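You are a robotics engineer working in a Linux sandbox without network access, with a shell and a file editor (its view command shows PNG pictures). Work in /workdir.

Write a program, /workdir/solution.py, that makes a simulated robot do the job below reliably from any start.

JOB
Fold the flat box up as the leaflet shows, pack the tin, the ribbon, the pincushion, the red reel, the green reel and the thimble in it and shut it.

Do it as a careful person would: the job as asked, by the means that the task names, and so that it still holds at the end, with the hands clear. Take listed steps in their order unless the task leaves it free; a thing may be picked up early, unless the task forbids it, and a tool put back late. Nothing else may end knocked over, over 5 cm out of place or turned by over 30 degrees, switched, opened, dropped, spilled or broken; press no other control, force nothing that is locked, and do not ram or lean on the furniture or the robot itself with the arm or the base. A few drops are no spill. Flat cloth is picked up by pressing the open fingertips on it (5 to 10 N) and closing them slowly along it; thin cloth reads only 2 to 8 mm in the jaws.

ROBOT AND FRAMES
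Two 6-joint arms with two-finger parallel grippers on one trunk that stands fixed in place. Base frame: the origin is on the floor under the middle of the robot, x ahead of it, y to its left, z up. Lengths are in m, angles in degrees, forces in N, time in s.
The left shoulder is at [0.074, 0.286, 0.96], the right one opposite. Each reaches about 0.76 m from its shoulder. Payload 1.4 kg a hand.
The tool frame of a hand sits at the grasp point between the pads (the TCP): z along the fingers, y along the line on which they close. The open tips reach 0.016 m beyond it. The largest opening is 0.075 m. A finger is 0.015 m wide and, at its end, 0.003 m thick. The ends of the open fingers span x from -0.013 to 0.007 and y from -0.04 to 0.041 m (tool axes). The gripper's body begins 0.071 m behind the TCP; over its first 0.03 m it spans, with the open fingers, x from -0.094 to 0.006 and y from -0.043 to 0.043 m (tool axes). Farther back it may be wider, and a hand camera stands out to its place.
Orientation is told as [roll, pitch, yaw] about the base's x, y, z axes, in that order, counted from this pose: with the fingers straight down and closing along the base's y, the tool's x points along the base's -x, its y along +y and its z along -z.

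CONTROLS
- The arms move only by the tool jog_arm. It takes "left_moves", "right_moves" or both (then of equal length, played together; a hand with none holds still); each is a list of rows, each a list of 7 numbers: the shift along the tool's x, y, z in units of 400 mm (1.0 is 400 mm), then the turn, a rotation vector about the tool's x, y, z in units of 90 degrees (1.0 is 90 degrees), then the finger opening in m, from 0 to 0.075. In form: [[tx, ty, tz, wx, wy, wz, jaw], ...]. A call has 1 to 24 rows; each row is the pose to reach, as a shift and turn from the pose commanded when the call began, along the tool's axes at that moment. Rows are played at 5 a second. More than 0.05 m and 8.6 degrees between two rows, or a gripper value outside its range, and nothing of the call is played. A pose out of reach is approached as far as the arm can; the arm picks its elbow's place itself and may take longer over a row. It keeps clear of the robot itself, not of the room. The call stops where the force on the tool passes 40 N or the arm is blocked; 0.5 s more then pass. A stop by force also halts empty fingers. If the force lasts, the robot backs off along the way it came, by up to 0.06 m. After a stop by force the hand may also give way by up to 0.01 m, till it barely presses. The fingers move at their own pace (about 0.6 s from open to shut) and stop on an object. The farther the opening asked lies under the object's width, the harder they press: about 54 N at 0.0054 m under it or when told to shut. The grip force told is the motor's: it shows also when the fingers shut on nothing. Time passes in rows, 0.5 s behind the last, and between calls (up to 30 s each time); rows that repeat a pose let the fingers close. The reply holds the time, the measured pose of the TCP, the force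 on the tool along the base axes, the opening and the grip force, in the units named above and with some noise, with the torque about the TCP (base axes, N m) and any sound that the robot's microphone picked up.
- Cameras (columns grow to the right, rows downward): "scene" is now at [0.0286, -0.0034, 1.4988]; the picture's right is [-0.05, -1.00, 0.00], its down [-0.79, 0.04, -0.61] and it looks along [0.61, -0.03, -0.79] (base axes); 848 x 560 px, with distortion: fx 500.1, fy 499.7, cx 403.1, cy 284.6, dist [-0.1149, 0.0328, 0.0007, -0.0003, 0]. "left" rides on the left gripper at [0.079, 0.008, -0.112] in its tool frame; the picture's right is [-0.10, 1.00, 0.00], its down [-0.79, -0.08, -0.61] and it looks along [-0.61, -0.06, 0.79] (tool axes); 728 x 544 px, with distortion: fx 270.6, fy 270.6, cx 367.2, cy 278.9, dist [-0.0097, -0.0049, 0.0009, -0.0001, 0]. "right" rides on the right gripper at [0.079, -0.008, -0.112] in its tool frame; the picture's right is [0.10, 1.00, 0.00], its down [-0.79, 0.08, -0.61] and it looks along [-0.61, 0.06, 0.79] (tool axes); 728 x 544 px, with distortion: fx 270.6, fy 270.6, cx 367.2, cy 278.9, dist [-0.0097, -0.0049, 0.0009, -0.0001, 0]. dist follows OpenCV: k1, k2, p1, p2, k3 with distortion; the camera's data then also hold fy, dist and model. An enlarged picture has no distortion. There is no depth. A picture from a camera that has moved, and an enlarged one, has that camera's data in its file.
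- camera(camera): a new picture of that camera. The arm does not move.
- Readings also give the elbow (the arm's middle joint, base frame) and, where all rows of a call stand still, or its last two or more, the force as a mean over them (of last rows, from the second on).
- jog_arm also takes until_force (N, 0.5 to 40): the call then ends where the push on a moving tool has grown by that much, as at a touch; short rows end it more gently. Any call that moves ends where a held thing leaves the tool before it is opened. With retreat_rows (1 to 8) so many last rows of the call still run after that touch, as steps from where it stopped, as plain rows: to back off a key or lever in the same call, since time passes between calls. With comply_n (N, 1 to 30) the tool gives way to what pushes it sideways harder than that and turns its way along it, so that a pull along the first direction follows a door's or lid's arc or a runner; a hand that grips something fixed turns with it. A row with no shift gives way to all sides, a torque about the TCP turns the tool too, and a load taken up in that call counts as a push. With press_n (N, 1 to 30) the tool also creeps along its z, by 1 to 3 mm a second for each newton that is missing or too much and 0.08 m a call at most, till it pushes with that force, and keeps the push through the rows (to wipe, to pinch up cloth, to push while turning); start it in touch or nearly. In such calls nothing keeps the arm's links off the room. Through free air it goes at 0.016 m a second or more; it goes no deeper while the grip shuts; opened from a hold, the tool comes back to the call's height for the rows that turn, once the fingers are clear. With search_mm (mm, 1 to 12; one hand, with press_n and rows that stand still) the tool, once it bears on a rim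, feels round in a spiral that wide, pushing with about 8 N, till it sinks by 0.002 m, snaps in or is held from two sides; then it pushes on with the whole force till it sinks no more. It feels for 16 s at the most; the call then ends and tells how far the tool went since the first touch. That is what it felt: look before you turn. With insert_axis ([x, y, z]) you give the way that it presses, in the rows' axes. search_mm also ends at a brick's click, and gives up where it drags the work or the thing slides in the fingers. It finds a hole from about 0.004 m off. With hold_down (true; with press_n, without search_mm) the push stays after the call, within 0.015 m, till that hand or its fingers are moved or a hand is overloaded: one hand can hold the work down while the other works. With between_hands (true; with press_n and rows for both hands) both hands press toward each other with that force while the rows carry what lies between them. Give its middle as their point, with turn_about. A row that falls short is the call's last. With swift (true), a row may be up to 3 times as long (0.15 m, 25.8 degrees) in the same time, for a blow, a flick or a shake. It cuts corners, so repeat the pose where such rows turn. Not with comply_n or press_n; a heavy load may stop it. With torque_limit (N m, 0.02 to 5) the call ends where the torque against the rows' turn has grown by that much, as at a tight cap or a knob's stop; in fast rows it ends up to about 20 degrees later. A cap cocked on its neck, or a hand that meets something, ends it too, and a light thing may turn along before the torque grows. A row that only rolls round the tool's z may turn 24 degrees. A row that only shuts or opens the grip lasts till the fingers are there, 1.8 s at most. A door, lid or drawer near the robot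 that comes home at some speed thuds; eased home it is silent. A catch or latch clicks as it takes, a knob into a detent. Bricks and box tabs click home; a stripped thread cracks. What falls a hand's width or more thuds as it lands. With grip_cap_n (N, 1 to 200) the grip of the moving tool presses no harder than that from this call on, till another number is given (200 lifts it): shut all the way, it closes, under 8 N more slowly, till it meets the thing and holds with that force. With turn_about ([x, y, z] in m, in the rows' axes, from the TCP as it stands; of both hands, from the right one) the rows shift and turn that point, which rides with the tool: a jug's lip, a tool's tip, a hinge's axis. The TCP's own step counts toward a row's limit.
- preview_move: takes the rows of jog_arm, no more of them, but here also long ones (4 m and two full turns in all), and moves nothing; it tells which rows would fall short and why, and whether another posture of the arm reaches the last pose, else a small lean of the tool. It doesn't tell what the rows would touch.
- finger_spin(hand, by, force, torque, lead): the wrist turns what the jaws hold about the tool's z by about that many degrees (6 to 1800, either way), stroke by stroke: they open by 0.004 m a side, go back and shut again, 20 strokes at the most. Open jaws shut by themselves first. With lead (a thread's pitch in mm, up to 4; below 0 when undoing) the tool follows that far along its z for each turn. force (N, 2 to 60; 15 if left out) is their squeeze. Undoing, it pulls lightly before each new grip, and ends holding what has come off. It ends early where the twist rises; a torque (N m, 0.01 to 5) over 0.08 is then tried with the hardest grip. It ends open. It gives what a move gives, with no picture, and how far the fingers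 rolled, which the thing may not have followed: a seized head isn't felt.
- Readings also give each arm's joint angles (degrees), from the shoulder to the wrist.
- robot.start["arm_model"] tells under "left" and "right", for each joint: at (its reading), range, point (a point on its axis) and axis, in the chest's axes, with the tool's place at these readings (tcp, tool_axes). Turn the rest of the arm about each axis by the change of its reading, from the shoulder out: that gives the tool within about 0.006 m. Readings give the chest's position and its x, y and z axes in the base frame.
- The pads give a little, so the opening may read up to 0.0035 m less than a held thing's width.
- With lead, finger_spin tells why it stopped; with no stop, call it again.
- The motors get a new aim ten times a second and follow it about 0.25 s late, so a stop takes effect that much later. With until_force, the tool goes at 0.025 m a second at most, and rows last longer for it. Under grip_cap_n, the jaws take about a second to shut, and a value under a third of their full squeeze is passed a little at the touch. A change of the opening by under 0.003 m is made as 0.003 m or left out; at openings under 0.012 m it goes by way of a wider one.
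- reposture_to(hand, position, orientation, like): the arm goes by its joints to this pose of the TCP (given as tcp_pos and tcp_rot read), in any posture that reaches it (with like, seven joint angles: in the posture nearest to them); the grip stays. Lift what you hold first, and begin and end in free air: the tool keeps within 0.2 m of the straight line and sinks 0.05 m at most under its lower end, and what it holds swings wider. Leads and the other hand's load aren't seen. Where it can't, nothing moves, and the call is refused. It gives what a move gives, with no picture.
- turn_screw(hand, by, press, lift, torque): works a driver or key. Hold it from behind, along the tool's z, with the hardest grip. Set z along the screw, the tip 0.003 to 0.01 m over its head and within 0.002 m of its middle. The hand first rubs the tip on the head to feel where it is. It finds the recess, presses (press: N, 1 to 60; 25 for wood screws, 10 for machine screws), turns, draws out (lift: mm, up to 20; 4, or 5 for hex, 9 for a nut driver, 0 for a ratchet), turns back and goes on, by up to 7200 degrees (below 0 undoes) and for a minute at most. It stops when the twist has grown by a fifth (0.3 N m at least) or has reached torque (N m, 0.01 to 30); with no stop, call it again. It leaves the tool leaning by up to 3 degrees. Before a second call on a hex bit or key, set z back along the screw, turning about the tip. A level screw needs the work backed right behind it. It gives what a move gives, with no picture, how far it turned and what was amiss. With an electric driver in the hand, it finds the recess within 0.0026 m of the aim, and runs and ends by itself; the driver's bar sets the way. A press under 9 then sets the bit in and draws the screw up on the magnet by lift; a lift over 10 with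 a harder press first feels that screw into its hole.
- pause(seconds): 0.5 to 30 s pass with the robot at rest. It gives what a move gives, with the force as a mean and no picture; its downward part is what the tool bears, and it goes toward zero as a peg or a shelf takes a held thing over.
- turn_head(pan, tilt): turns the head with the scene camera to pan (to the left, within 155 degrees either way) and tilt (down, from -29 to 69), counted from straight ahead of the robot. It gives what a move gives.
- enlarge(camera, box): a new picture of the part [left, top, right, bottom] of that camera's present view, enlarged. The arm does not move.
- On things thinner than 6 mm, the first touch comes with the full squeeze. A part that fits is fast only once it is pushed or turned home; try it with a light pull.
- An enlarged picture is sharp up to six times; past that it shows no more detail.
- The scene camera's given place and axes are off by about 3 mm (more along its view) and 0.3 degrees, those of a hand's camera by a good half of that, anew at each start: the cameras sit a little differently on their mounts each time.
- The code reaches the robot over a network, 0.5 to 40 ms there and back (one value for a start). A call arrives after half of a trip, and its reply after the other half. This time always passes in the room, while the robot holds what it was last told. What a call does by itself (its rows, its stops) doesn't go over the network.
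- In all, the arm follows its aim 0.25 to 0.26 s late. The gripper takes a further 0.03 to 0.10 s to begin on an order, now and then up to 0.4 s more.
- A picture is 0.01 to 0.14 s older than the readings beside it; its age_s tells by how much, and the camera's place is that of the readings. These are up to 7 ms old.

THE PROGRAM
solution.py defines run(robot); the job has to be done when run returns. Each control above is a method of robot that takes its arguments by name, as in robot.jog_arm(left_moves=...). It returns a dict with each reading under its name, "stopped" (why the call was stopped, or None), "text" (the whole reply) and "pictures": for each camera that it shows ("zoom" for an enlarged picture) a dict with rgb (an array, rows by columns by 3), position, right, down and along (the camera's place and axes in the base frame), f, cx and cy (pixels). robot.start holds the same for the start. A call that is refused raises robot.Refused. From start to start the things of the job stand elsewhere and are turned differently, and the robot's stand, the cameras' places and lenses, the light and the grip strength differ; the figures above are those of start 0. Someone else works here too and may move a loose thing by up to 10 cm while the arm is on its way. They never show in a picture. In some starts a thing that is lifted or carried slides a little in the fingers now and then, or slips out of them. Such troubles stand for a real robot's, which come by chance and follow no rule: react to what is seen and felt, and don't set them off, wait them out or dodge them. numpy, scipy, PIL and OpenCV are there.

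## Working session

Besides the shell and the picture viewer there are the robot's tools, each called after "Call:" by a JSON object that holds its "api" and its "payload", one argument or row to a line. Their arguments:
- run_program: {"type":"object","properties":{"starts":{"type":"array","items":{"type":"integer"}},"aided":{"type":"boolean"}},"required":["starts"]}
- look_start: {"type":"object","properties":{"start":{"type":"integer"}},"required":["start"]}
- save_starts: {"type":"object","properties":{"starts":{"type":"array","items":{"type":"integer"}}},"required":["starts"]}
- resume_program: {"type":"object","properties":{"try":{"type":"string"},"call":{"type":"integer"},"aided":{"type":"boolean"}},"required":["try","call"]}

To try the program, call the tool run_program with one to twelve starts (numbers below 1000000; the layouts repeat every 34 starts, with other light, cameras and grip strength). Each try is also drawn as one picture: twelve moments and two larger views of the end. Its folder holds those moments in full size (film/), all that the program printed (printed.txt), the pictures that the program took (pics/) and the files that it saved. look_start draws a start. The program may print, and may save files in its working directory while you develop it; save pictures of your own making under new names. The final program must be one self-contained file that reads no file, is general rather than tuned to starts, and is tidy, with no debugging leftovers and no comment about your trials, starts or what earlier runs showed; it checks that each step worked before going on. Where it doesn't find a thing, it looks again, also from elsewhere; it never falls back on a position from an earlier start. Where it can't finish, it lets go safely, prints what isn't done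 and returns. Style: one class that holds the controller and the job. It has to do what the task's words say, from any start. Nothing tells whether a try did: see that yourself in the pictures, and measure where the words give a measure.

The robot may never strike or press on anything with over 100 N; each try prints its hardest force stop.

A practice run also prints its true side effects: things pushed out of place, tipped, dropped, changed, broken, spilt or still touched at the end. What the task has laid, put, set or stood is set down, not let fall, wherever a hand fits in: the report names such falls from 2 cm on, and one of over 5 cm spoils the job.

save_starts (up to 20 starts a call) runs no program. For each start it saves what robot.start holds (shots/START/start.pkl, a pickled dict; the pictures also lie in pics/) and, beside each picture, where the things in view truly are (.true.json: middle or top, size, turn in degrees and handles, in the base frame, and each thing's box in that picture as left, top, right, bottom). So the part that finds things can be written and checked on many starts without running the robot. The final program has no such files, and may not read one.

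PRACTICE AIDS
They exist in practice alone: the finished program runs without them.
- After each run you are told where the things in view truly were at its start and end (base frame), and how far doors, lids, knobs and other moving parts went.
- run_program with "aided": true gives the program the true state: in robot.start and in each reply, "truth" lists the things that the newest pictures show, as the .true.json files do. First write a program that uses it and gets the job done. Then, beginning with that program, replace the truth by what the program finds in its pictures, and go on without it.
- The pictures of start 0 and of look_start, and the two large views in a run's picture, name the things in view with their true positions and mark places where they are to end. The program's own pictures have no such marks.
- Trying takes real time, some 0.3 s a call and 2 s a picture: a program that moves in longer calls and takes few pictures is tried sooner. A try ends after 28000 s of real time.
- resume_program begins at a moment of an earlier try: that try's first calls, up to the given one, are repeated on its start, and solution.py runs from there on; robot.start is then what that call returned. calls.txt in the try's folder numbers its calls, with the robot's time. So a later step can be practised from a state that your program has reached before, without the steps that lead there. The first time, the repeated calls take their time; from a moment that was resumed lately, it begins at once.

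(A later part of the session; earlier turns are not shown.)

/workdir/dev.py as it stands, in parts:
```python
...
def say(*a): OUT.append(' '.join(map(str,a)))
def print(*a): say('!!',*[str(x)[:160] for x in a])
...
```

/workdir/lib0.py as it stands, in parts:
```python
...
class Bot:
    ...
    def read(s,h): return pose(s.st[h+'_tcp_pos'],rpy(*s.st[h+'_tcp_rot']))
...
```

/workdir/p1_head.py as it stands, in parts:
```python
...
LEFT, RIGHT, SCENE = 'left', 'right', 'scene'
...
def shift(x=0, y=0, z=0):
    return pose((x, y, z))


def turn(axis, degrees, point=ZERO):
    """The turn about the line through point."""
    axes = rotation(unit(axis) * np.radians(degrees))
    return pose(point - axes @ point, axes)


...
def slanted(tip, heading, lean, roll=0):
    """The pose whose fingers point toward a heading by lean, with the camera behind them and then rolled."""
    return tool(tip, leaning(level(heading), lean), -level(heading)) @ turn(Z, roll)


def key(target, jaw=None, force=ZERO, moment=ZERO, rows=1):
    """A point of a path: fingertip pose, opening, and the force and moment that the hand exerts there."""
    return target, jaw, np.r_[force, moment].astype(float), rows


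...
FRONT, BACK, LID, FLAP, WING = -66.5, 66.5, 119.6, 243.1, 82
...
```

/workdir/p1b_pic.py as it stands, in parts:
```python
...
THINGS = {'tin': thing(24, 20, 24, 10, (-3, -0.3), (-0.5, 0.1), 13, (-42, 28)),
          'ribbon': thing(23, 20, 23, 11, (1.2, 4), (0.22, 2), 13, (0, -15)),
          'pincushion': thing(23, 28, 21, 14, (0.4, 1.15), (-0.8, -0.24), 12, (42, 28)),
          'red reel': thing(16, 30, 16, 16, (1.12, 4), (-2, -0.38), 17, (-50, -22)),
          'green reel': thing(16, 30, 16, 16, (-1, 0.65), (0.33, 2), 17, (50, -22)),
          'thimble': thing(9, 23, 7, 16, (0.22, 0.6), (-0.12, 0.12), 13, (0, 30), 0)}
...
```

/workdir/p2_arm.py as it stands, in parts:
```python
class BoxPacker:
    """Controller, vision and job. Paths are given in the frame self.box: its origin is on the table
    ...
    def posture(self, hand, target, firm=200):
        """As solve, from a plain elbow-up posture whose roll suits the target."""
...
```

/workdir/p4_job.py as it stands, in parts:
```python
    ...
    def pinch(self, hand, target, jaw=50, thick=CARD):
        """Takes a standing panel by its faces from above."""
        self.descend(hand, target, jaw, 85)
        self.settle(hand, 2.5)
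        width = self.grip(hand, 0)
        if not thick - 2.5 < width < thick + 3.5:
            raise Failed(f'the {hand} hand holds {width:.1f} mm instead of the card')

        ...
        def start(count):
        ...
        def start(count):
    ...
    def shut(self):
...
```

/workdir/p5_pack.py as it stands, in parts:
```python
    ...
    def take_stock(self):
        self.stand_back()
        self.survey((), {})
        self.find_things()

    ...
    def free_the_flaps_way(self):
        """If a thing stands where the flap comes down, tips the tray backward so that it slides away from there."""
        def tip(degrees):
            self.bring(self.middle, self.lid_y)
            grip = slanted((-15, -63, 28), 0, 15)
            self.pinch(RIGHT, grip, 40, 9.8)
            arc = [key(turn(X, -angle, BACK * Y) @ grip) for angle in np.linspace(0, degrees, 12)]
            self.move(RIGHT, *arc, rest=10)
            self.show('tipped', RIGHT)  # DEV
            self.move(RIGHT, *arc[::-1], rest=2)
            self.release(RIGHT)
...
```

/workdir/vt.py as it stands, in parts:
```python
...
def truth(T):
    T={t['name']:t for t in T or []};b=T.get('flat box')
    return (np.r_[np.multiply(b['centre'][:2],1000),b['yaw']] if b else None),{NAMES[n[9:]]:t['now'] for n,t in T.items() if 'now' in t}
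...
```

```bash
cd /workdir && cat dry.py | head -120; cat e6.py e7.py; grep -n "THINGS" -A12 p1b_pic.py | head -50
```

```text
# kinematic mock: dry.py [start] [far=..] [near=..] [-v] [-q] [@call]; reports limits, hand-hand and plate clearances per step (needs a build without checkpoint)
import pickle,sys,json,numpy as np,cv2,copy
G={};exec(open('solution.py').read(),G);globals().update({k:G[k] for k in('pose','rotation','rotation_vector','Rotation','inverse','apply','TIP','DOWN','HANDS','shift','turn','Z','PLACE','ANGLES','CREASES','THINGS','SLABS','SCENE')})
G.update(SAVED=None,START=None,SHOW=0,MOST=2)
ROWS=[int(a[1:]) for a in sys.argv if a[0]=='@'];O=dict(a.split('=') for a in sys.argv if '=' in a);N=([int(a) for a in sys.argv[1:] if a.isdigit()]+[19])[0];G['STOP']=O.get('stop',G['STOP'])
def links(K,h,q):
    c=K.chain[h];T=np.eye(4);P=[];A=[]
    for p,a,d in zip(c['points'],c['axes'],q-c['zero']):
        P.append(apply(T,p));A.append(T[:3,:3]@a);R=rotation(a*d);T=T@pose(p-R@p,R)
    return T@c['tip']@inverse(TIP),P,A
def spheres(K,h,q,jaw):
    T,P,A=links(K,h,q);L=[]
    for s in(-1,1):
        L+=[(-3,s*(jaw/2+2),8,6),(-8,s*(jaw/2+4),-8,10),(-8,s*(jaw/2+7),-30,13),(-32,s*(jaw/2+7),-32,13)]+[(x,s*(jaw/2+12),-58,14) for x in(-8,-30,-52,-74)]
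    L+=[(x,y,-84,16) for x in(-10,-44,-78) for y in(-29,0,29)]+[(-44,0,z,31) for z in(-105,-130,-155)]+[(90,0,-122,18),(55,0,-127,8),(20,0,-127,8)]
    L=np.array(L);C2=[P[4],P[4]-A[4]*40,P[3]]+[P[3]+(P[2]-P[3])*f for f in(.2,.4,.6,.8,1)]
    return np.vstack([apply(T,L[:,:3]),C2]),np.r_[L[:,3],[32,34]+[36]*6]
def ST():
    f=sys._getframe();o=[]
    while f: o.append(f.f_code.co_name);f=f.f_back
    o=o[o.index('play')+1:];return '<'.join([x for x in o if x not in('move','<lambda>','run','<module>','travel','attempt','act','action')][:2])
SUM=[0];LOW=[];LIM=dict(guard=0,cmd=24,cplate=5,hands=20,low=10,leaf=15,item=5,card=6)
class Width(float):
    def __new__(c,v=.003): return float.__new__(c,v)
    __array_ufunc__=None
    def __mul__(s,o): return Width(float(s)*o)
    def __lt__(s,o): return o>20 and sys._getframe(1).f_code.co_name=='pick' or o>40 or 'set_down' not in sys._getframe(1).f_code.co_name
    def __gt__(s,o): return True
class Mock:
    class Refused(Exception):pass
    def __init__(s,n):
        s.start=pickle.load(open(f'shots/{n}/start.pkl','rb'));s.K=G['BoxPacker'](s);s.pics=s.start['pictures']
        s.st=dict(s.start);s.q={h:s.K.joints(h) for h in HANDS};s.jaw={h:75 for h in HANDS};s.m={};s.name=''
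        s.T={t['name']:t for t in json.load(open(f'shots/{n}/pics/000_scene.true.json'))['things']}
    def sense(s,h):
        q=s.dev.goal[h];T=links(s.K,h,q)[0];s.st[h+'_tcp_pos']=(T[:3,3]/1000).tolist();s.st[h+'_tcp_rot']=Rotation.from_matrix(T[:3,:3]@DOWN).as_euler('xyz',degrees=True).tolist();s.st[h+'_joint angles']=np.insert(np.degrees(q),2,0).tolist()
    def note(s,k,v,h=''):
        if round(v)<s.m.get(k,(999,))[0]: s.m[k]=(round(v),s.dev.count+1,h,ST())
    def rows(s,plans):
        d=s.dev;keep={k:copy.deepcopy(getattr(d,k)) for k in('lead','goal','strain','load')}
        card=np.vstack([apply(F,SLABS[n][0][::2]) for n,F in d.panels().items()]);card=card[card[:,2]>748]
        for i in range(max(map(len,plans.values()))):
            for h,p in plans.items(): s.q[h],s.jaw[h],ld=p[min(i,len(p)-1)];d.commands(h,s.q[h],ld)
            C={h:d.goal[h]+d.strain[h]+d.lead[h] if h in d.goal else s.q[h] for h in HANDS}
            (a,r),(b,_),(a1,_),(b1,_)=[spheres(s.K,h,Q[h],s.jaw[h]) for Q in(s.q,C) for h in HANDS]
            gap=lambda a,b:np.linalg.norm(a[:,None]-b,axis=2)-r[:,None]-r
            if d.count+1 in ROWS: print(i+1,[(round(g.min()),np.unravel_index(g.argmin(),g.shape)) for g in(gap(a,b),gap(a1,b1))],[np.degrees(s.q[h]).round() for h in plans])
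            s.note('cmd',gap(a1,b1).min());s.note('hands',gap(a,b).min())
            for h,c,c1 in(('left',a,a1),('right',b,b1)):
                if h not in plans: continue
                g=np.hypot(np.maximum(c1[:,0]-160,0),np.maximum(np.abs(c1[:,2]-818)-32,0))-r-np.r_[[12]*16,[25]*12,0,0,0,[15]*8];s.note('cplate',g.min(),h[0]+str(g.argmin())+str(c1[g.argmin()].round().astype(int)));k=np.r_[4:8,12:len(r)]
                s.note('low',(c[k,2]-r[k]).min()-740,h[0])
                if hasattr(d,'leaflet'): s.note('leaf',(d.leaflet+(c[:,2]-740)*.25-c[:,0]-r)[(c[:,2]<1010)&(c[:,1]>0)&(c[:,1]<450)].min(initial=999),h[0])
                if len(card): s.note('card',(np.linalg.norm(c[16:,None]-card,axis=2)-r[16:,None]).min(),h[0])
                if s.name not in('room','pack','bear'): LOW.extend((s.name,*x) for x in np.c_[c,r][c[:,2]-r<740+38]); LOW.extend((s.name,*x,0) for F in[d.panels()] for n in F for x in apply(F[n],SLABS[n][0][::12]) if i==0 and s.name!='place')
                s.note('guard',-G['off_trunk'](d.forward(h,C[h])[0],3)[0,3]+d.forward(h,C[h])[0][0,3],h[0])
                if s.name not in('room','pack'):
                    for n,p in d.places.items(): s.note('item',(np.hypot(np.maximum(np.hypot(*(c-p).T[:2])-THINGS[n].radius,0),np.maximum(c[:,2]-740-THINGS[n].height,0))-r).min(),h[0]+n[:3])
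        d.__dict__.update(keep)
    def jog_arm(s,**k):
        s.st['clock']+=9;SUM[0]+=sum(np.abs(k[h+'_moves']).sum() for h in HANDS if h+'_moves' in k)
        for h in HANDS:
            if h+'_moves' in k: s.sense(h);s.st[h+'_grip_width']=s.dev.jaw[h]/1000 or Width()
        return dict(s.st,text='',stopped=None,heard='click' if s.name=='front' and s.dev.load['left'][2]<-15 and s.dev.angles['front']>80 else None)
    def __getattr__(s,n): return lambda **k:dict(s.st,text='')
M=Mock(N);B=G['BoxPacker']
class D(G['Dev']):
    def __init__(s,r): super().__init__(r);M.dev=s
    def play(s,plans,**k):
        if '-f' not in sys.argv: M.rows(plans)
        B.play(s,plans,**k)
    def mark(s,name):
        bad=['%s %d@%d%s:%s'%(k,*v) for k,v in M.m.items() if v[0]<LIM[k]]
        if M.m and (bad or '-q' not in sys.argv): print('  %-6s'%M.name,*['%s %d'%(k,v[0]) for k,v in M.m.items() if v[0]>=LIM[k] and v[0]<60 and '-q' not in sys.argv],'!!'*bool(bad),*bad)
        M.m={};M.name=s.step=name
    def set(s,n,a): s.expect({n:a},1)
    def look(s,c): return s.view(c,M.pics[c])
    def fit(s,*a): pass
    def glance(s,h): pass
    def conflicts(s,v): return 0
    def search(s,*a): t=M.T['flat box'];s.belief[PLACE]=t['centre'][0]*1000,t['centre'][1]*1000,740,t['yaw'];s.adopt(s.belief)
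    def measure_table(s):
        B.measure_table(s);G['say']('  table',s.edge,s.leaflet);s.leaflet=float(O.get('leaflet',620));s.edge=float(O.get('edge',200));s.room=np.maximum(s.room,60*((s.cells[...,1]>-200)&(s.cells[...,1]<100)&(s.cells[...,0]>s.edge+45)))
    def survey(s,hands,ranges):
        for n in ranges:
            a=s.angles[n]
            if n.endswith(('side','wing','flap')) and 'lid' not in ranges: s.set(n,20 if a<9 else 66 if n=='flap' else 92)
    def find_things(s):
        s.stand_back()
        for n in THINGS: s.places.setdefault(n,np.r_[np.multiply(M.T[n]['centre'][:2],1000),740])
        for k in('room','pack'):
            if M.name==k and k in O: n,x,y=O.pop(k).split(',');s.places[n.replace('_',' ')]=np.array([float(x),float(y),740])
    def spot(s,v,n,c,r): return c+(1,2,0)
    def free_place(s,name,*a): s.next=B.free_place(s,name,*a);G['say']('  move',name,s.places[name].round(),s.next);return s.next
    def shift_thing(s,h,name,*a): B.shift_thing(s,h,name,*a);s.places[name]=s.next
    def press_points(s,m): p=B.press_points(s,m);G['say']('  press',p[:,:2].round().tolist());return p
    def assume(s,p): B.assume(s,shift(float(O.get('jx',0)),float(O.get('jy',0)))@p@turn(Z,float(O.get('jr',0))));G['say']('  at',s.belief[PLACE].round())
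    def show(s,*a): pass
G['Dev']=D;G['pickle']=type('P',(),dict(dump=staticmethod(lambda *a:None)));G['open']=lambda *a:open('/dev/null','w')
G['run'](M);pickle.dump(LOW,open(f'tmp/low{N}.pkl','wb'))
for o in dict.fromkeys(G['OUT']):
    if '-v' in sys.argv and 'heard' not in o or o.startswith('!!'): print(o)
print('sum %.5f'%SUM[0])

def STEPS(d):
    def again():
        for h in HANDS: d.relax(h);d.jaw[h]=d.width(h)
        d.belief[PLACE]=395,29,d.box[2,3],5.6;d.expect({'back':51,'lid':50,'flap':70},4)
        d.inspect({'lid': (0, 100), 'back': (30, 100), 'flap': (30, 110)})
        d.bring(d.middle,d.lid_y);d.stand_back();d.survey((),{})
        v=d.close_up((190, -330, TABLE), (830, 260, TABLE + 30))
        for n in THINGS:
            p=d.spot(v,n,np.array([510,-70,740]),330);say('  ',n,None if p is None else apply(inverse(d.box),p),(turn(Z,-d.truth['flat box']['yaw'])[:3,:3]@np.subtract(d.truth[n]['centre'],d.truth['flat box']['centre'])*1000))
        for n in('green reel','red reel','ribbon'):
            del d.packed[n];d.crossed.discard(n);d.pack()
        d.shut()
    return [('shut',again)]

_s=Dev.shut
def _shut(s): s.packed['green reel']=np.array([50,-40,0.]);_s(s)
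Dev.shut=_shut
116:THINGS = {'tin': thing(24, 20, 24, 10, (-3, -0.3), (-0.5, 0.1), 13, (-42, 28)),
117-          'ribbon': thing(23, 20, 23, 11, (1.2, 4), (0.22, 2), 13, (0, -15)),
118-          'pincushion': thing(23, 28, 21, 14, (0.4, 1.15), (-0.8, -0.24), 12, (42, 28)),
119-          'red reel': thing(16, 30, 16, 16, (1.12, 4), (-2, -0.38), 17, (-50, -22)),
120-          'green reel': thing(16, 30, 16, 16, (-1, 0.65), (0.33, 2), 17, (50, -22)),
121-          'thimble': thing(9, 23, 7, 16, (0.22, 0.6), (-0.12, 0.12), 13, (0, 30), 0)}
122-
123-
124-def hand_balls(jaw):
125-    """Balls (x, y, z, radius) that cover fingers, gripper and camera, in the fingertips' frame."""
126-    finger = [(0, 2, -4, 6), (-5, 4, -20, 10), (-5, 7, -42, 13), (-29, 7, -44, 13)]
127-    finger += [(x, 12, -70, 14) for x in (-5, -27, -49, -71)]
128-    balls = [(x, side * (jaw / 2 + y), z, radius) for x, y, z, radius in finger for side in (1, -1)]
```

```bash
cd /workdir && cat mk.py dev.py | head -230; cat p3_see.py
```

```text
# mk.py [run[:start] step [startstep]] [stop=name] [exp=file] [help=0] [show=0] [most=n]: builds solution.py; with run+step it embeds that checkpoint
import sys,glob,pickle,base64
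a=[x for x in sys.argv[1:] if '=' not in x];o=dict(x.split('=') for x in sys.argv[1:] if '=' in x);saved=start=None
if a:
    r,_,n=a[0].partition(':');d=sorted(glob.glob(f'runs/{int(r):03d}_start{n or "*"}'))[0]
    n,b=pickle.load(open(d+'/ckpt.pkl','rb'))[a[1]];saved=base64.b64encode(b).decode();start=a[2] if len(a)>2 else a[1];print('resume',d[5:],n)
src=''.join(open(f).read() for f in('p1_head.py','p1b_pic.py','p2_arm.py','p3_see.py','p4_job.py','p5_pack.py','dev.py')+((o['exp']+'.py',) if 'exp' in o else ()))
open('solution.py','w').write(src+f'\nSAVED={saved!r}\nSTART={start!r}\nSTOP={o.get("stop")!r}\nHELP={o.get("help",1)}\nSHOW={o.get("show",1)}\nMOST={o.get("most",99)}\n')


import pickle, base64, time, zlib, builtins, traceback, copy
np.set_printoptions(precision=1, suppress=True, linewidth=200, legacy='1.25')
TRACE=[];OUT=[]
def say(*a): OUT.append(' '.join(map(str,a)))
def print(*a): say('!!',*[str(x)[:160] for x in a])
NAMES={'right side':'far side','left side':'near side','back wall':'back','front wall':'front','wall top':'top','inner wall':'inner','lid':'lid','lid flap':'flap','right lid wing':'far wing','left lid wing':'near wing'}
NAMES.update({f'{a} {e} ear':f'{b} {e} ear' for a,b in(('right','far'),('left','near')) for e in('back','front')})
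def short(n): return ''.join(w[0] for w in n.split()) if ' ' in n else n[:3]
def conv(b,S):
    if len(b)==len(DOUBT): return b.copy(),S.copy()
    i=np.r_[18:30,0:18,42:len(DOUBT)];B=np.zeros(len(DOUBT));B[i]=b;C=np.eye(len(DOUBT))*1e-4;C[np.ix_(i,i)]=S;return B,C
class Dev(BoxPacker):
    def __init__(s, robot):
        s.log=[];s.ckpt={};s.count=0;s.truth={};s.tally=[]
        if SAVED:
            s.__dict__.update(pickle.loads(zlib.decompress(base64.b64decode(SAVED))));s.robot=robot;s.state.update(robot.start);s.tally=[];s.held=s.held or {}
            if not hasattr(s,'misses'): s.misses=dict.fromkeys(THINGS,0)
            b,s.spread=conv(s.belief,s.spread);s.adopt(b)
        else:
            BoxPacker.__init__(s, robot)
    def call(s, name, **k):
        t0=s.state['clock'];r=BoxPacker.call(s, name, **k);s.count+=1
        if name=='jog_arm' and not r.get('stopped') and 0<s.state['clock']-t0<len(k.get('left_moves') or k['right_moves'])*.2+.3: OUT.append('   SHORT %d %s'%(s.count,r['text'][:700].replace('\n',' | ')))
        if r.get('heard'): say('   heard',r['heard'],s.count)
        if r.get('stopped'): say('   stopped',r['stopped'],s.count)
        if name in('jog_arm','pause') and 'left' in s.goal and 'right' in s.goal:
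            TRACE.append('%d %s '%(s.count,name[0])+' '.join(s.hand(h)+' q'+str(np.degrees(s.joints(h)).round().astype(int)).replace('  ',' ') for h in HANDS if h+'_moves' in k)+(' STOP' if r['stopped'] else ''))
        if r.get('pictures') and name in('camera','enlarge'):
            s.truth.update({t['name'].replace('flat box ',''):dict(t,count=s.count) for t in r.get('truth') or []})
            s.log.append(dict(pic={a:b for a,b in list(r['pictures'].values())[0].items() if a!='rgb'},cam=k['camera'],truth=r.get('truth'),count=s.count,belief=s.belief.copy(),spread=s.spread.copy(),tints=dict(s.tints),state={a:b for a,b in s.state.items() if a not in('pictures','truth','text','arm_model')}))
        return r
    def restate(s,h):
        if 'left' in s.goal and 'right' in s.goal: say('   restate',s.hand(h))
        return BoxPacker.restate(s,h)
    def mark(s, name):
        d={k:v for k,v in s.__dict__.items() if k not in('robot','log','ckpt')};d['state']={a:b for a,b in s.state.items() if a not in('pictures','truth','text')};d['sounds']=[]
        if 'overview' in d: o=d['overview']=copy.copy(s.overview);o.tint=o.evidence=o.contrast=o.debug=None;o.rgb=0*o.rgb
        s.ckpt[name]=(s.count,zlib.compress(pickle.dumps(d)));say('#',name,s.count,'t%.0f'%s.state['clock']);s.step=name
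    def true(s,since): return {NAMES[n]:t['now'] for n,t in s.truth.items() if 'now' in t and t['count']>since}
    def off(s,since):
        t=s.truth.get('flat box')
        return np.r_[apply(inverse(s.box),np.multiply(t['centre'],1000)),(t['yaw']-s.belief[PLACE][3]+180)%360-180,t['tilt']] if t and t['count']>since else None
    def hand(s,h):
        return '%s(%.0f,%.0f,%.1f) e(%.0f,%.0f,%.0f) w%.1f f(%.0f,%.0f,%.0f)'%(h[0],*s.where(h)[:3,3],*(s.where(h)-s.aim(h))[:3,3],s.width(h),*s.state[h+'_contact_force'])
    def show(s, tag, cam=LEFT):
        n=s.count
        if cam and SHOW: s.call('camera',camera=cam)
        o=s.off(n);say('  ',s.count,tag,*[s.hand(h) for h in([cam] if cam else HANDS)],*['%s=%.0f'%(short(k),v) for k,v in s.true(n).items() if abs(v-s.angles[k])>4],'' if o is None else 'box(%.0f,%.0f,%.0f y%.0f t%.0f)'%tuple(o))
    def survey(s,hands,ranges):
        n=s.count;v=BoxPacker.survey(s,hands,ranges);s.log[-1]['survey']=(len(v),ranges);T=s.true(n);o=s.off(n)
        bad=[k for k in T if abs(T[k]-s.angles[k])>12]
        say(' ',s.count,'S (%.0f,%.0f,%.1f)'%tuple(s.belief[PLACE][[0,1,3]]),'' if o is None else 'off(%.0f,%.0f,%.0f y%.1f)'%tuple(o[:4]),*['%s=%.0f/%.0f%s'%(short(k),a,T.get(k,np.nan),'??'*(k in bad)) for k,a in s.angles.items() if k in ranges or abs(a-T.get(k,a))>4],'c',[s.conflicts(x) for x in v])
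        if bad: s.tally.append('?'+','.join(map(short,bad)))
        if HELP:
            for k in bad: s.expect({k:T[k]},3)
        return v
    def glance(s,hand):
        n=s.count;b=s.belief[PLACE].copy();w=s.where(hand)[:3,3];BoxPacker.glance(s,hand);o=s.off(n);s.log[-1]['glance']=1
        say(' ',s.count,'g',hand[0],s.where(hand)[:3,3]-w,'' if o is None else 'off(%.0f,%.0f,%.0f y%.1f)'%tuple(o[:4]))
    def find_things(s):
        n=s.count;BoxPacker.find_things(s)
        say(' ',s.count,'things',*['%s%s'%(k[:3],None if k not in s.places else s.places[k][:2].round().astype(int) if k not in s.truth else (s.places[k]-np.multiply(s.truth[k]['centre'],1000))[:2].round().astype(int)) for k in THINGS if k not in s.packed],*['in:%s%s'%(k[:3],(turn(Z,-s.truth['flat box']['yaw'])[:3,:3]@np.subtract(s.truth[k]['centre'],s.truth['flat box']['centre'])*1000).round().astype(int)) for k in list(s.packed)[-1:] if k in s.truth and 'flat box' in s.truth])
    def approach(s,hand,name,place,*a):
        w=BoxPacker.approach(s,hand,name,place,*a);say('   way',hand,name,place[:2].round(),w.slant,w.short,'jaw',w.jaw,'room %.0f'%w.room,'head %.0f'%np.degrees(np.arctan2(w.ahead[1],w.ahead[0])));return w
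    def spot(s,view,name,centre,reach):
        p=BoxPacker.spot(s,view,name,centre,reach)
        if reach==130: say('   seen',None if p is None else (p-centre)[:2])
        return p
    def attempt(s,task,done,action,check,tries=5):
        def act(c):
            say(' >',task,c,s.count)
            if c>(task.startswith('plac') or task.endswith(('side','wing','flap'))): s.tally.append(short(task.split(' the ')[-1])+str(c))
            if c>=MOST+4*task.startswith(('plac','mak')): raise KeyboardInterrupt(task)
            action(c)
        BoxPacker.attempt(s,task,done,act,check,tries)
    def get_bearings(s):
        BoxPacker.get_bearings(s);say('  edge %.0f leaflet %.0f far %.0f near %.0f'%(s.edge,s.leaflet,s.far,s.near),s.belief[12:30],s.off(0))
KEYS='bear room place far near ears front fw nw flap back pack shut'.split()
def run(robot):
    d=Dev(robot);t=time.time();end='done'
    try:
        go=START is None
        for name,step in (STEPS(d) if STEPS else zip(KEYS,[b for a,b in d.steps()])):
            go=go or name==START
            if go:
                d.mark(name)
                if name==STOP: break
                step()
        else: d.mark('end');[d.park(h,170) for h in HANDS];d.call('pause',seconds=30);d.show('late',SCENE and RIGHT)
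    except (Failed,KeyboardInterrupt) as e: end='FAILED '+str(e)[:120];say(end)
    except Exception: end=traceback.format_exc()[-700:];say(end)
    finally:
        open('dev.txt','w').write('\n'.join(OUT)+'\n');pickle.dump(TRACE,open('trace.pkl','wb'));pickle.dump(d.log,open('log.pkl','wb'));pickle.dump(d.ckpt,open('ckpt.pkl','wb'))
    builtins.print(d.step,end,*d.tally,'|',sum(o.startswith('!!') for o in OUT),'troubles, %d calls %.0f s'%(d.count,time.time()-t))
STEPS=None


    # ---------------------------------------------------------------- seeing the box

    def adopt(self, belief):
        """Takes these estimates for the present ones."""
        self.belief = belief
        self.offset = {hand: np.radians(belief[OFFSETS[hand]]) for hand in HANDS}
        self.stand = {hand: small(belief[STANDS[hand]]) for hand in HANDS}
        self.box = shift(*belief[PLACE][:3]) @ turn(Z, belief[PLACE][3])
        self.angles = dict(zip(CREASES, belief[ANGLES]))

    def trust(self, hand):
        """Takes into account that an arm's errors leave its fingertips within some millimetres of their reading
        when they point straight down ahead of the shoulder."""
        frame, jacobian = self.forward(hand, np.radians([0, 35, 85, 50, 90, 0]))
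        rows = np.zeros((3, len(self.belief)))
        rows[:, OFFSETS[hand]] = np.radians(jacobian[:3])
        rows[:, STANDS[hand]] = np.c_[np.eye(3), np.radians(np.cross(frame[:3, 3], np.eye(3)))]
        gain = self.spread @ rows.T @ np.linalg.inv(rows @ self.spread @ rows.T + 2.2 ** 2 * np.eye(3))
        self.spread -= gain @ rows @ self.spread
        self.adopt(self.belief - gain @ rows @ self.belief)

    def expect(self, angles, doubt):
        """Puts new guesses in the place of these creases' estimates."""
        for name, angle in angles.items():
            index = ANGLES.start + CREASES.index(name)
            self.belief[index] = angle
            self.spread[index] = self.spread[:, index] = 0
            self.spread[index, index] = doubt ** 2
        self.adopt(self.belief)

    def view(self, camera, picture):
        """A picture with its camera's data and what its colours tell; the hand's own parts tell nothing."""
        read = pose(np.multiply(picture['position'], 1000),
                    Rotation.from_matrix(np.c_[picture['right'], picture['down'], picture['along']]).as_matrix())
        view = SimpleNamespace(camera=camera, wobble=np.zeros(6), rgb=picture['rgb'],
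                               lens=np.array(picture.get('dist', np.zeros(5))),
                               focal=np.array([picture['f'], picture.get('fy', picture['f'])]),
                               centre=np.array([picture['cx'], picture['cy']]))
        view.joints = self.joints(camera) if camera in HANDS else None
        view.carrier = self.forward(camera, view.joints)[0] if camera in HANDS else pose(read[:3, 3])
        view.mount = inverse(view.carrier) @ read
        if camera not in self.tints:
            self.tints[camera] = table_tint(view.rgb)
        view.tint, view.evidence, view.contrast = colours(view.rgb, self.tints[camera])
        if camera in HANDS:
            for corners in hand_hulls(self.width(camera)):
                outline = cv2.convexHull(pixels(view, apply(inverse(view.mount), corners)).astype(np.int32))
                cv2.fillConvexPoly(view.evidence, outline, 0)
        return view

    def look(self, camera):
        return self.view(camera, self.call('camera', camera=camera)['pictures'][camera])

    def close_up(self, corner, opposite):
        """An enlarged picture of the space between two points of the base frame."""
        points = np.array(np.meshgrid(*zip(corner, opposite))).reshape(3, -1).T
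        at = self.seen_at(self.overview, points)
        box = np.clip([at.min(0), at.max(0)], 0, self.overview.rgb.shape[1::-1]).ravel()
        return self.view(SCENE, self.call('enlarge', camera=SCENE, box=box.tolist())['pictures']['zoom'])

    def eye(self, view):
        """The camera's true pose in the base frame, the pose of what carries it, and that one's Jacobian."""
        carrier, jacobian = view.carrier, None
        if view.camera in HANDS:
            carrier, jacobian = self.actual(view.camera, view.joints)
        return carrier @ small(view.wobble) @ view.mount @ small(self.belief[MOUNTS[view.camera]]), carrier, jacobian

    def panels(self, **angles):
        """The panels' poses in the base frame, with any creases named here at other angles."""
        return {name: self.box @ frame for name, frame in folded({**self.angles, **angles}).items()}

    def seen_at(self, view, points):
        """Where points of the base frame lie in the picture."""
        return pixels(view, apply(inverse(self.eye(view)[0]), points))

    def search(self, view, reach, turns):
        """Finds the box within reach and these turns of where it was, by its shape as seen on the table."""
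        eye, step, half = self.eye(view)[0][:3, 3], 3, 110
        seen = sample(view.evidence, self.seen_at(view, apply(self.box, grid(ZERO, half * step + reach, step))))
        shape = covered(self.panels(), eye, apply(self.box, grid(ZERO, half * step, step)).reshape(-1, 3) - eye)
        shape = shape.reshape(2 * half + 1, -1).astype(np.float32)
        found = []
        for angle in turns:
            turned = cv2.warpAffine(shape, cv2.getRotationMatrix2D((half, half), -float(angle), 1), shape.shape)
            _, score, _, corner = cv2.minMaxLoc(cv2.matchTemplate(seen, turned, cv2.TM_CCORR))
            found.append((score / shape.sum(), angle, np.subtract(corner, reach // step) * step))
        score, angle, offset = max(found, key=lambda entry: entry[0])
        if score < 0.2:
            raise Failed('the box is not in the picture')
        yaw = (self.belief[PLACE][3] + angle + 180) % 360 - 180
        self.belief[PLACE] = *apply(self.box, np.r_[offset, 0]), yaw
        self.adopt(self.belief)

    def scan(self, views, name, angles):
        """Tries a crease at these angles and takes the one that explains the pictures best."""
        scores, moving = np.zeros(len(angles)), carried(name)
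        trials = [self.panels(**{name: angle}) for angle in angles]
        for view in views:
            eye = self.eye(view)[0]
            rows, columns = 3 * np.array(np.nonzero(view.evidence[::3, ::3]))
            at = np.c_[columns, rows]
            flat = cv2.undistortPoints(((at - view.centre) / view.focal)[:, None], np.eye(3), view.lens)
            rays = np.c_[flat[:, 0], np.ones(len(rows))] @ eye[:3, :3].T
            swept = pixels(view, np.vstack([apply(inverse(eye) @ frames[other], SLABS[other][0])
                                            for frames in trials for other in moving]))
            near = np.all((at > swept.min(0)) & (at < swept.max(0)), axis=1)
            near[near] = ~covered({other: frame for other, frame in trials[0].items() if other not in moving},
                                  eye[:3, 3], rays[near])
            rays, evidence = rays[near], view.evidence[rows[near], columns[near]]
            scores += [evidence[covered({other: frames[other] for other in moving}, eye[:3, 3], rays)].sum()
                       for frames in trials]
        best = angles[np.argmax(scores - 0.15 * np.abs(angles - self.angles[name]))]
        self.expect({name: best}, 10)

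    def edges(self, view, span):
        """How far the box's outline against the table lies from where it is expected, at many points, and
        how that changes with the estimates and with the picture's wobble."""
        eye, carrier, jacobian = self.eye(view)
        frames, origin = self.panels(), eye[:3, 3]
        points = np.vstack([apply(frames[name], SLABS[name][0]) for name in PANELS])
        normals = np.cross(np.vstack([SLABS[name][1] @ frames[name][:3, :3].T for name in PANELS]), points - origin)
        normals /= np.linalg.norm(normals, axis=1)[:, None]
        ahead, behind = [covered(frames, origin, points + side * normals - origin) for side in (0.3, -0.3)]
        normals[ahead] *= -1
        keep = (ahead != behind) & ~covered(frames, origin, points + 5 * normals - origin)
        points, normals, owners = points[keep], normals[keep], OWNERS[keep]
        steps = np.arange(-span - 3, span + 3.1, 0.5)
        size = np.linalg.norm(points - origin, axis=1) / view.focal[0]
        at = pixels(view, apply(inverse(eye), points[:, None] + (size[:, None] * steps)[..., None] * normals[:, None]))
        contrast, evidence = sample(view.contrast, at), sample(view.evidence, at)
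        strength = (contrast[:, 4:-8] - contrast[:, 8:-4]) * np.exp(-0.5 * (steps[6:-6] / span) ** 2 * (span > 5))
        strength *= (np.maximum(evidence[:, :-12], evidence[:, 3:-9]) > 0.5) & (evidence[:, 12:] < -0.5)
        keep = strength.max(1) > 0
        misses = (steps[6:-6][strength.argmax(1)] * size)[keep]
        points, normals, owners = points[keep], normals[keep], owners[keep]

        def levers(frame):
            return np.c_[normals @ frame[:3, :3], np.radians(np.cross(points - frame[:3, 3], normals) @ frame[:3, :3])]
        rows = np.zeros((len(points), len(self.belief)))
        rows[:, MOUNTS[view.camera]] = -levers(eye)
        if view.camera in HANDS:
            per_degree = np.vstack([np.radians(jacobian[:3]), jacobian[3:]])
            rows[:, OFFSETS[view.camera]] = -levers(pose(carrier[:3, 3])) @ per_degree
            rows[:, STANDS[view.camera]] = -levers(pose())
        rows[:, PLACE] = levers(pose(self.box[:3, 3]))[:, [0, 1, 2, 5]]
        for index, name in enumerate(CREASES, ANGLES.start):
            _, point, out, _ = PANELS[name]
            lever = levers(frames[name] @ shift(*point + Z * CARD / 2))[:, 3:] @ np.cross(out, Z)
            rows[:, index] = lever * np.isin(owners, carried(name))
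        view.debug = at[:, len(steps) // 2], keep, misses  # DEV
        return misses, rows, -levers(carrier)

    def fit(self, views, spans=(24, 14, 8, 4, 4)):
        """Updates all estimates from the pictures. Tells how many points of the outline agree with each."""
        count = len(self.belief)
        known = block_diag(np.linalg.inv(self.spread), np.diag(np.tile(WOBBLE, len(views)) ** -2))
        first, moved = self.belief.copy(), np.zeros(len(known))
        for view in views:
            view.wobble = np.zeros(6)
        for span in spans:
            misses, rows, wobbles = zip(*[self.edges(view, span) for view in views])
            rows, all_misses = np.c_[np.vstack(rows), block_diag(*wobbles)], np.concatenate(misses)
            step = np.zeros(len(known))
            for width in np.geomspace(span, span / 5, 8):
                weighted = rows.T * (0.7 / (1 + ((all_misses - rows @ step) / width) ** 2) ** 2 * (4 / span) ** 2)
                information = known + weighted @ rows
                step = np.linalg.solve(information, weighted @ all_misses - known @ moved)
            moved += step
            self.adopt(first + moved[:count])
            for view, wobble in zip(views, moved[count:].reshape(-1, 6)):
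                view.wobble = wobble
        self.spread = np.linalg.inv(information)[:count, :count]
        return [int((np.abs(miss) < 1.5).sum()) for miss in misses]

    def conflicts(self, view):
        """At how many points the picture shows the table where card should be."""
        eye, points = self.eye(view)[0][:3, 3], []
        for name, frame in self.panels().items():
            inner = apply(frame, interior(name))
            points.append(inner[np.abs((inner - eye) @ frame[:3, 2]) > 0.4 * np.linalg.norm(inner - eye, axis=1)])
        table = cv2.erode((view.evidence < -0.8).astype(np.uint8), np.ones((5, 5)))
        return int(sample(table, self.seen_at(view, np.vstack(points))[None]).sum())

    def loosen(self, length, degrees):
        """Allows for the box having shifted and its creases having moved."""
        self.spread[PLACE, PLACE] += np.diag([length, length, 0, length / 3]) ** 2
        self.spread[ANGLES, ANGLES] += np.diag(np.where(self.belief[ANGLES] > 5, degrees, degrees / 4)) ** 2

    def survey(self, hands, ranges):
        """Measures where the box is and how its creases stand, from the head and these hands; the named
        creases may lie anywhere in their ranges."""
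        middle = apply(self.box, (0, 50, 0))
        views = [self.close_up(middle - (250, 330, 0), middle + (250, 330, 60))] + [self.look(hand) for hand in hands]
        self.search(views[0], 120, np.arange(-33, 34, 3))
        self.loosen(10, 4)
        spread = self.spread.copy()
        for _ in range(2 if ranges else 1):
            self.spread = spread.copy()
            for name, (low, high) in ranges.items():
                self.scan(views, name, np.arange(low, high, 3))
            agreeing = sum(self.fit(views))
        if agreeing < 60:
            raise Failed('the box does not look as it should')
        return views

    def glance(self, hand):
        """Checks and refines the box's place from a hand that is about to touch it."""
        view = self.look(hand)
        if self.conflicts(view) > 20:
            raise Failed('the box is not where it was')
        self.loosen(2, 1)
        self.fit([view], (8, 4, 4))

    # ---------------------------------------------------------------- seeing the table and the things

    def measure_table(self):
        """Finds the table's free top, its near edge and the foot of the leaflet's stand."""
        self.cells = grid(np.array([500, 100, TABLE]), 450, 5)
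        eye = self.eye(self.overview)[0][:3, 3]
        top = sample(self.overview.evidence, self.seen_at(self.overview, self.cells)) < -0.5
        top |= covered(self.panels(), eye, self.cells.reshape(-1, 3) - eye).reshape(top.shape)
        top = cv2.morphologyEx(np.pad(top, 12).astype(np.uint8), cv2.MORPH_CLOSE, np.ones((17, 17)))[12:-12, 12:-12]
        x, y = self.cells[0, :, 0], self.cells[:, 0, 1]
        self.edge = np.percentile(x[top[(y > -80) & (y < 400)].argmax(1)], 80) + 8
        beyond = (top[(y > 60) & (y < 480)] == 0) & (x > self.edge + 200) | (x == x[-1])
        self.leaflet = np.percentile(x[beyond.argmax(1)], 3)
        self.room = cv2.distanceTransform(top * (x > self.edge).astype(np.uint8), cv2.DIST_L2, 5) * 5
        self.easel = self.cells[(self.room == 0) & (np.abs(x - self.leaflet - 75) < 80) & (y[:, None] > -20)][::3]

    def space(self, points):
        """How far points of the base frame are from the rim of the table's free top."""
        column, row = np.clip(np.rint((points - self.cells[0, 0])[..., :2] / 5), 0, len(self.room) - 1).astype(int).T
        return self.room[row, column]

    def spot(self, view, name, centre, reach):
        """Where the thing stands within reach of centre, or None."""
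        item, step = THINGS[name], 1.5
        points = grid(np.r_[centre[:2], self.box[2, 3] + item.middle], reach + 50, step)
        at = self.seen_at(view, points)
        tint, light = sample(view.tint, at), sample(view.rgb, at).max(2)
        ground = sample(view.evidence, at) < -0.5
        own = np.all((tint > item.tints[0]) & (tint < item.tints[1]), axis=2) & (light > 20)
        if name == 'thimble':
            own &= light > 0.45 * np.median(light[ground] if ground.any() else light)
        own = cv2.morphologyEx(own.astype(np.uint8), cv2.MORPH_OPEN, np.ones((3, 3)))
        _, labels, stats, _ = cv2.connectedComponentsWithStats(cv2.morphologyEx(own, cv2.MORPH_CLOSE, np.ones((3, 3))))
        found = []
        for label in np.flatnonzero(stats[1:, cv2.CC_STAT_AREA] * step ** 2 > item.shown ** 2) + 1:
            hull = cv2.convexHull(cv2.findNonZero((labels == label).astype(np.uint8)))
            moments = cv2.moments(hull)
            place = points[0, 0] + np.array([moments['m10'], moments['m01'], 0]) * step / moments['m00']
            slant = unit(place - self.eye(view)[0][:3, 3])
            stretch = -2 * (item.height - item.middle) * np.hypot(*slant[:2]) / slant[2]
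            expected = item.shown * (np.pi * item.shown + 2 * stretch)
            filled = cv2.fillConvexPoly(np.zeros_like(own), hull, 1)
            around = cv2.dilate(filled, np.ones((15, 15))) > cv2.dilate(filled, np.ones((7, 7)))
            size = filled.sum() * step ** 2 / expected
            score = min(size, 1 / size) * min(1, 1.3 * own[filled > 0].mean())
            if name == 'thimble':
                score *= ground[around].mean() * min(1, 0.5 * filled.sum() / cv2.minEnclosingCircle(hull)[1] ** 2)
            if score > 0.25 and np.abs(place - centre)[:2].max() < reach and self.space(place) > 0:
                found.append((score, place - Z * item.middle))
        return max(found, key=lambda entry: entry[0])[1] if found else None
```

```bash
cd /workdir && cat > tmp/tilt.py <<'E'
import pickle,numpy as np
G={};exec(''.join(open(f).read() for f in('p1_head.py','p1b_pic.py','p2_arm.py','p3_see.py','p4_job.py','p5_pack.py')),G);globals().update(G)
class R: pass
r=R();r.start=pickle.load(open('shots/19/start.pkl','rb'));K=BoxPacker(r)
for box in((390,100),(410,80),(390,40),(390,0)):
  K.box=shift(*box,740)
  print('box',box)
  for x in(-15,0):
    for lean in(0,15,30,45):
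      o=[]
      for roll in(0,10,20):
        g=turn(X,roll,np.array([x,-63,28.]))@slanted((x,-63,28),0,lean)
        a=0
        while a<50 and K.posture(RIGHT,K.box@turn(X,-a,BACK*Y)@g)[1]<3:a+=2
        o.append(a)
      print(x,lean,o,np.degrees(K.posture(RIGHT,K.box@turn(X,-30,BACK*Y)@slanted((x,-63,28),0,lean))[0]).round())
print(np.degrees(K.chain[RIGHT]['limits']))
E
python3 tmp/tilt.py
```

```text
box (390, 100)
-15 0 [12, 20, 28] [ 52.  75.  23.  87. 107.  50.]
-15 15 [22, 28, 36] [ 56.  74.  23.  87. 118.  51.]
-15 30 [30, 36, 44] [ 60.  75.  23.  87. 129.  53.]
-15 45 [38, 44, 50] [ 64.  60.  55.  65. 141.  52.]
0 0 [10, 18, 26] [ 51.  74.  23.  87. 108.  49.]
0 15 [20, 28, 34] [ 55.  74.  23.  87. 119.  50.]
0 30 [30, 36, 42] [ 59.  74.  23.  87. 130.  52.]
0 45 [38, 44, 50] [ 63.  62.  52.  64. 141.  50.]
box (410, 80)
-15 0 [12, 22, 28] [ 49.  75.  23.  87. 108.  47.]
-15 15 [22, 30, 36] [ 53.  70.  29.  87. 119.  50.]
-15 30 [32, 38, 46] [ 57.  73.  26.  87. 130.  52.]
-15 45 [42, 48, 50] [ 61.  56.  63.  57. 141.  47.]
0 0 [10, 18, 26] [ 48.  74.  23.  87. 109.  47.]
0 15 [22, 28, 36] [ 52.  74.  23.  87. 119.  47.]
0 30 [32, 38, 44] [ 56.  74.  23.  86. 130.  49.]
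0 45 [42, 48, 50] [ 60.  58.  60.  57. 141.  45.]
box (390, 40)
-15 0 [22, 28, 36] [ 48.  64.  42.  87. 109.  50.]
-15 15 [30, 38, 44] [ 53.  65.  40.  87. 119.  52.]
-15 30 [38, 46, 50] [ 57.  55.  62.  70. 130.  51.]
-15 45 [48, 50, 50] [ 61.  46.  82.  48. 141.  47.]
0 0 [20, 28, 34] [ 47.  66.  40.  87. 109.  48.]
0 15 [30, 36, 42] [ 51.  67.  37.  87. 120.  50.]
0 30 [38, 46, 50] [ 55.  57.  58.  70. 130.  49.]
0 45 [48, 50, 50] [ 59.  47.  81.  47. 141.  44.]
box (390, 0)
-15 0 [26, 34, 40] [ 45.  62.  48.  87. 110.  48.]
-15 15 [36, 42, 48] [ 50.  57.  57.  79. 120.  49.]
-15 30 [44, 50, 50] [ 54.  46.  78.  60. 131.  47.]
-15 45 [50, 50, 50] [ 58.  38.  96.  38. 141.  42.]
0 0 [26, 32, 38] [ 44.  63.  45.  87. 111.  46.]
0 15 [34, 42, 48] [ 48.  60.  51.  81. 120.  48.]
0 30 [44, 50, 50] [ 52.  47.  75.  60. 131.  45.]
0 45 [50, 50, 50] [ 56.  39.  95.  37. 141.  40.]
[[-148.  -88.    2.  -88.    2. -118.]
 [ 173.  118.  175.   88.  178.  118.]]
```

```bash
cd /workdir && python3 - <<'E'
s=open('p5_pack.py').read()
s=s.replace("""            grip = slanted((-15, -63, 28), 0, 15)
            self.pinch(RIGHT, grip, 40, 9.8)
            arc = [key(turn(X, -angle""","""            grip = slanted((-10, -63, 36), 0, 45)
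            self.pinch(RIGHT, grip, 40, 9.8)
            arc = [key(turn(X, -angle""")
open('p5_pack.py','w').write(s)
E
python3 mk.py help=0 most=6 exp=e7 && python3 dry.py 0 -q | tail -8
cat > e8.py <<'E'

def STEPS(d):
    def stock():
        d.take_stock()
        for n in THINGS: say('  ',n,d.packed.get(n),(turn(Z,-d.truth['flat box']['yaw'])[:3,:3]@np.subtract(d.truth[n]['centre'],d.truth['flat box']['centre'])*1000),d.truth[n].get('tilt'))
    def again():
        stock();d.free_the_flaps_way();stock();d.shut()
    return [('shut',again)]
E
python3 mk.py 081:3625 shut help=0 most=6 exp=e8
```

```text
  ears   !! hands 17@368:succeeds<fold_ear
  pack   !! low 0@882r:pick<stow
  shut   !! card -33@1020l:together<both
end done gr1 | 0 troubles, 1050 calls 40 s
sum 3293.60942
resume 081_start3625 1712
```

Call:
{"api": "resume_program", "payload": {
  "try": "081_start3625",
  "call": 1712,
  "aided": true
}}

```text
start 3625: the program ran to its end; ended at 2094 s after 419 calls; force stops 0; side effects: none; picture: runs/084_start3625/film.png
truly, at the start (base frame, m): flat box middle [0.437, 0.275, 0.741], turned 4.0 degrees; tin middle [0.414, -0.013, 0.75], turned 137.0 degrees; flat box inside top [0.437, 0.277, 0.743], turned 4.0 degrees; ribbon middle [0.614, -0.056, 0.75], turned -146.0 degrees; pincushion middle [0.479, -0.099, 0.754], turned 18.0 degrees; red reel middle [0.511, 0.022, 0.755], turned -118.0 degrees; green reel middle [0.663, 0.162, 0.755], turned 76.0 degrees; thimble middle [0.576, -0.144, 0.751], turned -99.0 degrees; flat box left front ear middle [0.33, 0.176, 0.741], turned to -0.0 degrees (shut 90.0, open 0.0); flat box left side middle [0.324, 0.268, 0.741], turned to -0.0 degrees (shut 90.0, open 0.0); flat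 box front wall middle [0.443, 0.182, 0.741], turned to -0.0 degrees (shut 90.0, open 0.0); flat box wall top middle [0.445, 0.152, 0.741], turned to -0.0 degrees (shut 90.0, open 0.0); flat box inner wall middle [0.447, 0.123, 0.741], turned to -0.0 degrees (shut 90.0, open 0.0); flat box left back ear middle [0.319, 0.36, 0.741], turned to 0.0 degrees (shut 90.0, open 0.0); flat box back wall middle [0.431, 0.368, 0.741], turned to -0.0 degrees (shut 90.0, open 0.0); flat box right front ear middle [0.556, 0.19, 0.741], turned to -0.0 degrees (shut 90.0, open 0.0)
truly, at the end (base frame, m): flat box middle [0.388, 0.089, 0.741], turned 0.0 degrees; flat box inside top [0.388, 0.091, 0.743], turned 0.0 degrees; flat box back wall middle [0.387, 0.157, 0.768], turned to 87.6 degrees (shut 90.0, open 0.0); flat box left lid wing middle [0.307, 0.093, 0.775], turned to 93.9 degrees (shut 90.0, open 0.0); flat box lid middle [0.388, 0.096, 0.794], turned to 92.4 degrees (shut 90.0, open 0.0); flat box left side middle [0.301, 0.089, 0.768], turned to 89.6 degrees (shut 90.0, open 0.0); flat box left front ear middle [0.33, 0.026, 0.768], turned to 89.6 degrees (shut 90.0, open 0.0)
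truly, parts that move: flat box left front ear turns from 90 (shut) to 0 (open) degrees: -0 at the start, -28.3 to 155.8 on the way, 89.6 at the end; flat box left side turns from 90 (shut) to 0 (open) degrees: -0 at the start, -0 to 147 on the way, 89.6 at the end; flat box front wall turns from 90 (shut) to 0 (open) degrees: -0 at the start, -4.8 to 90.5 on the way, 89.5 at the end; flat box wall top turns from 90 (shut) to 0 (open) degrees: -0 at the start, -0.2 to 97.1 on the way, 92.5 at the end; flat box inner wall turns from 90 (shut) to 0 (open) degrees: -0 at the start, -0.4 to 107.1 on the way, 86.7 at the end; flat box left back ear turns from 90 (shut) to 0 (open) degrees: 0 at the start, -28.3 to 158 on the way, 89.5 at the end; flat box back wall turns from 90 (shut) to 0 (open) degrees: -0 at the start, -0.7 to 90.5 on the way, 87.6 at the end; flat box right front ear turns from 90 (shut) to 0 (open) degrees: -0 at the start, -24.8 to 152.5 on the way, 89.6 at the end
end done lid1 ?top lid2 ?top ?top lid3 ?top ?top ?top | 0 troubles, 2131 calls 764 s
```

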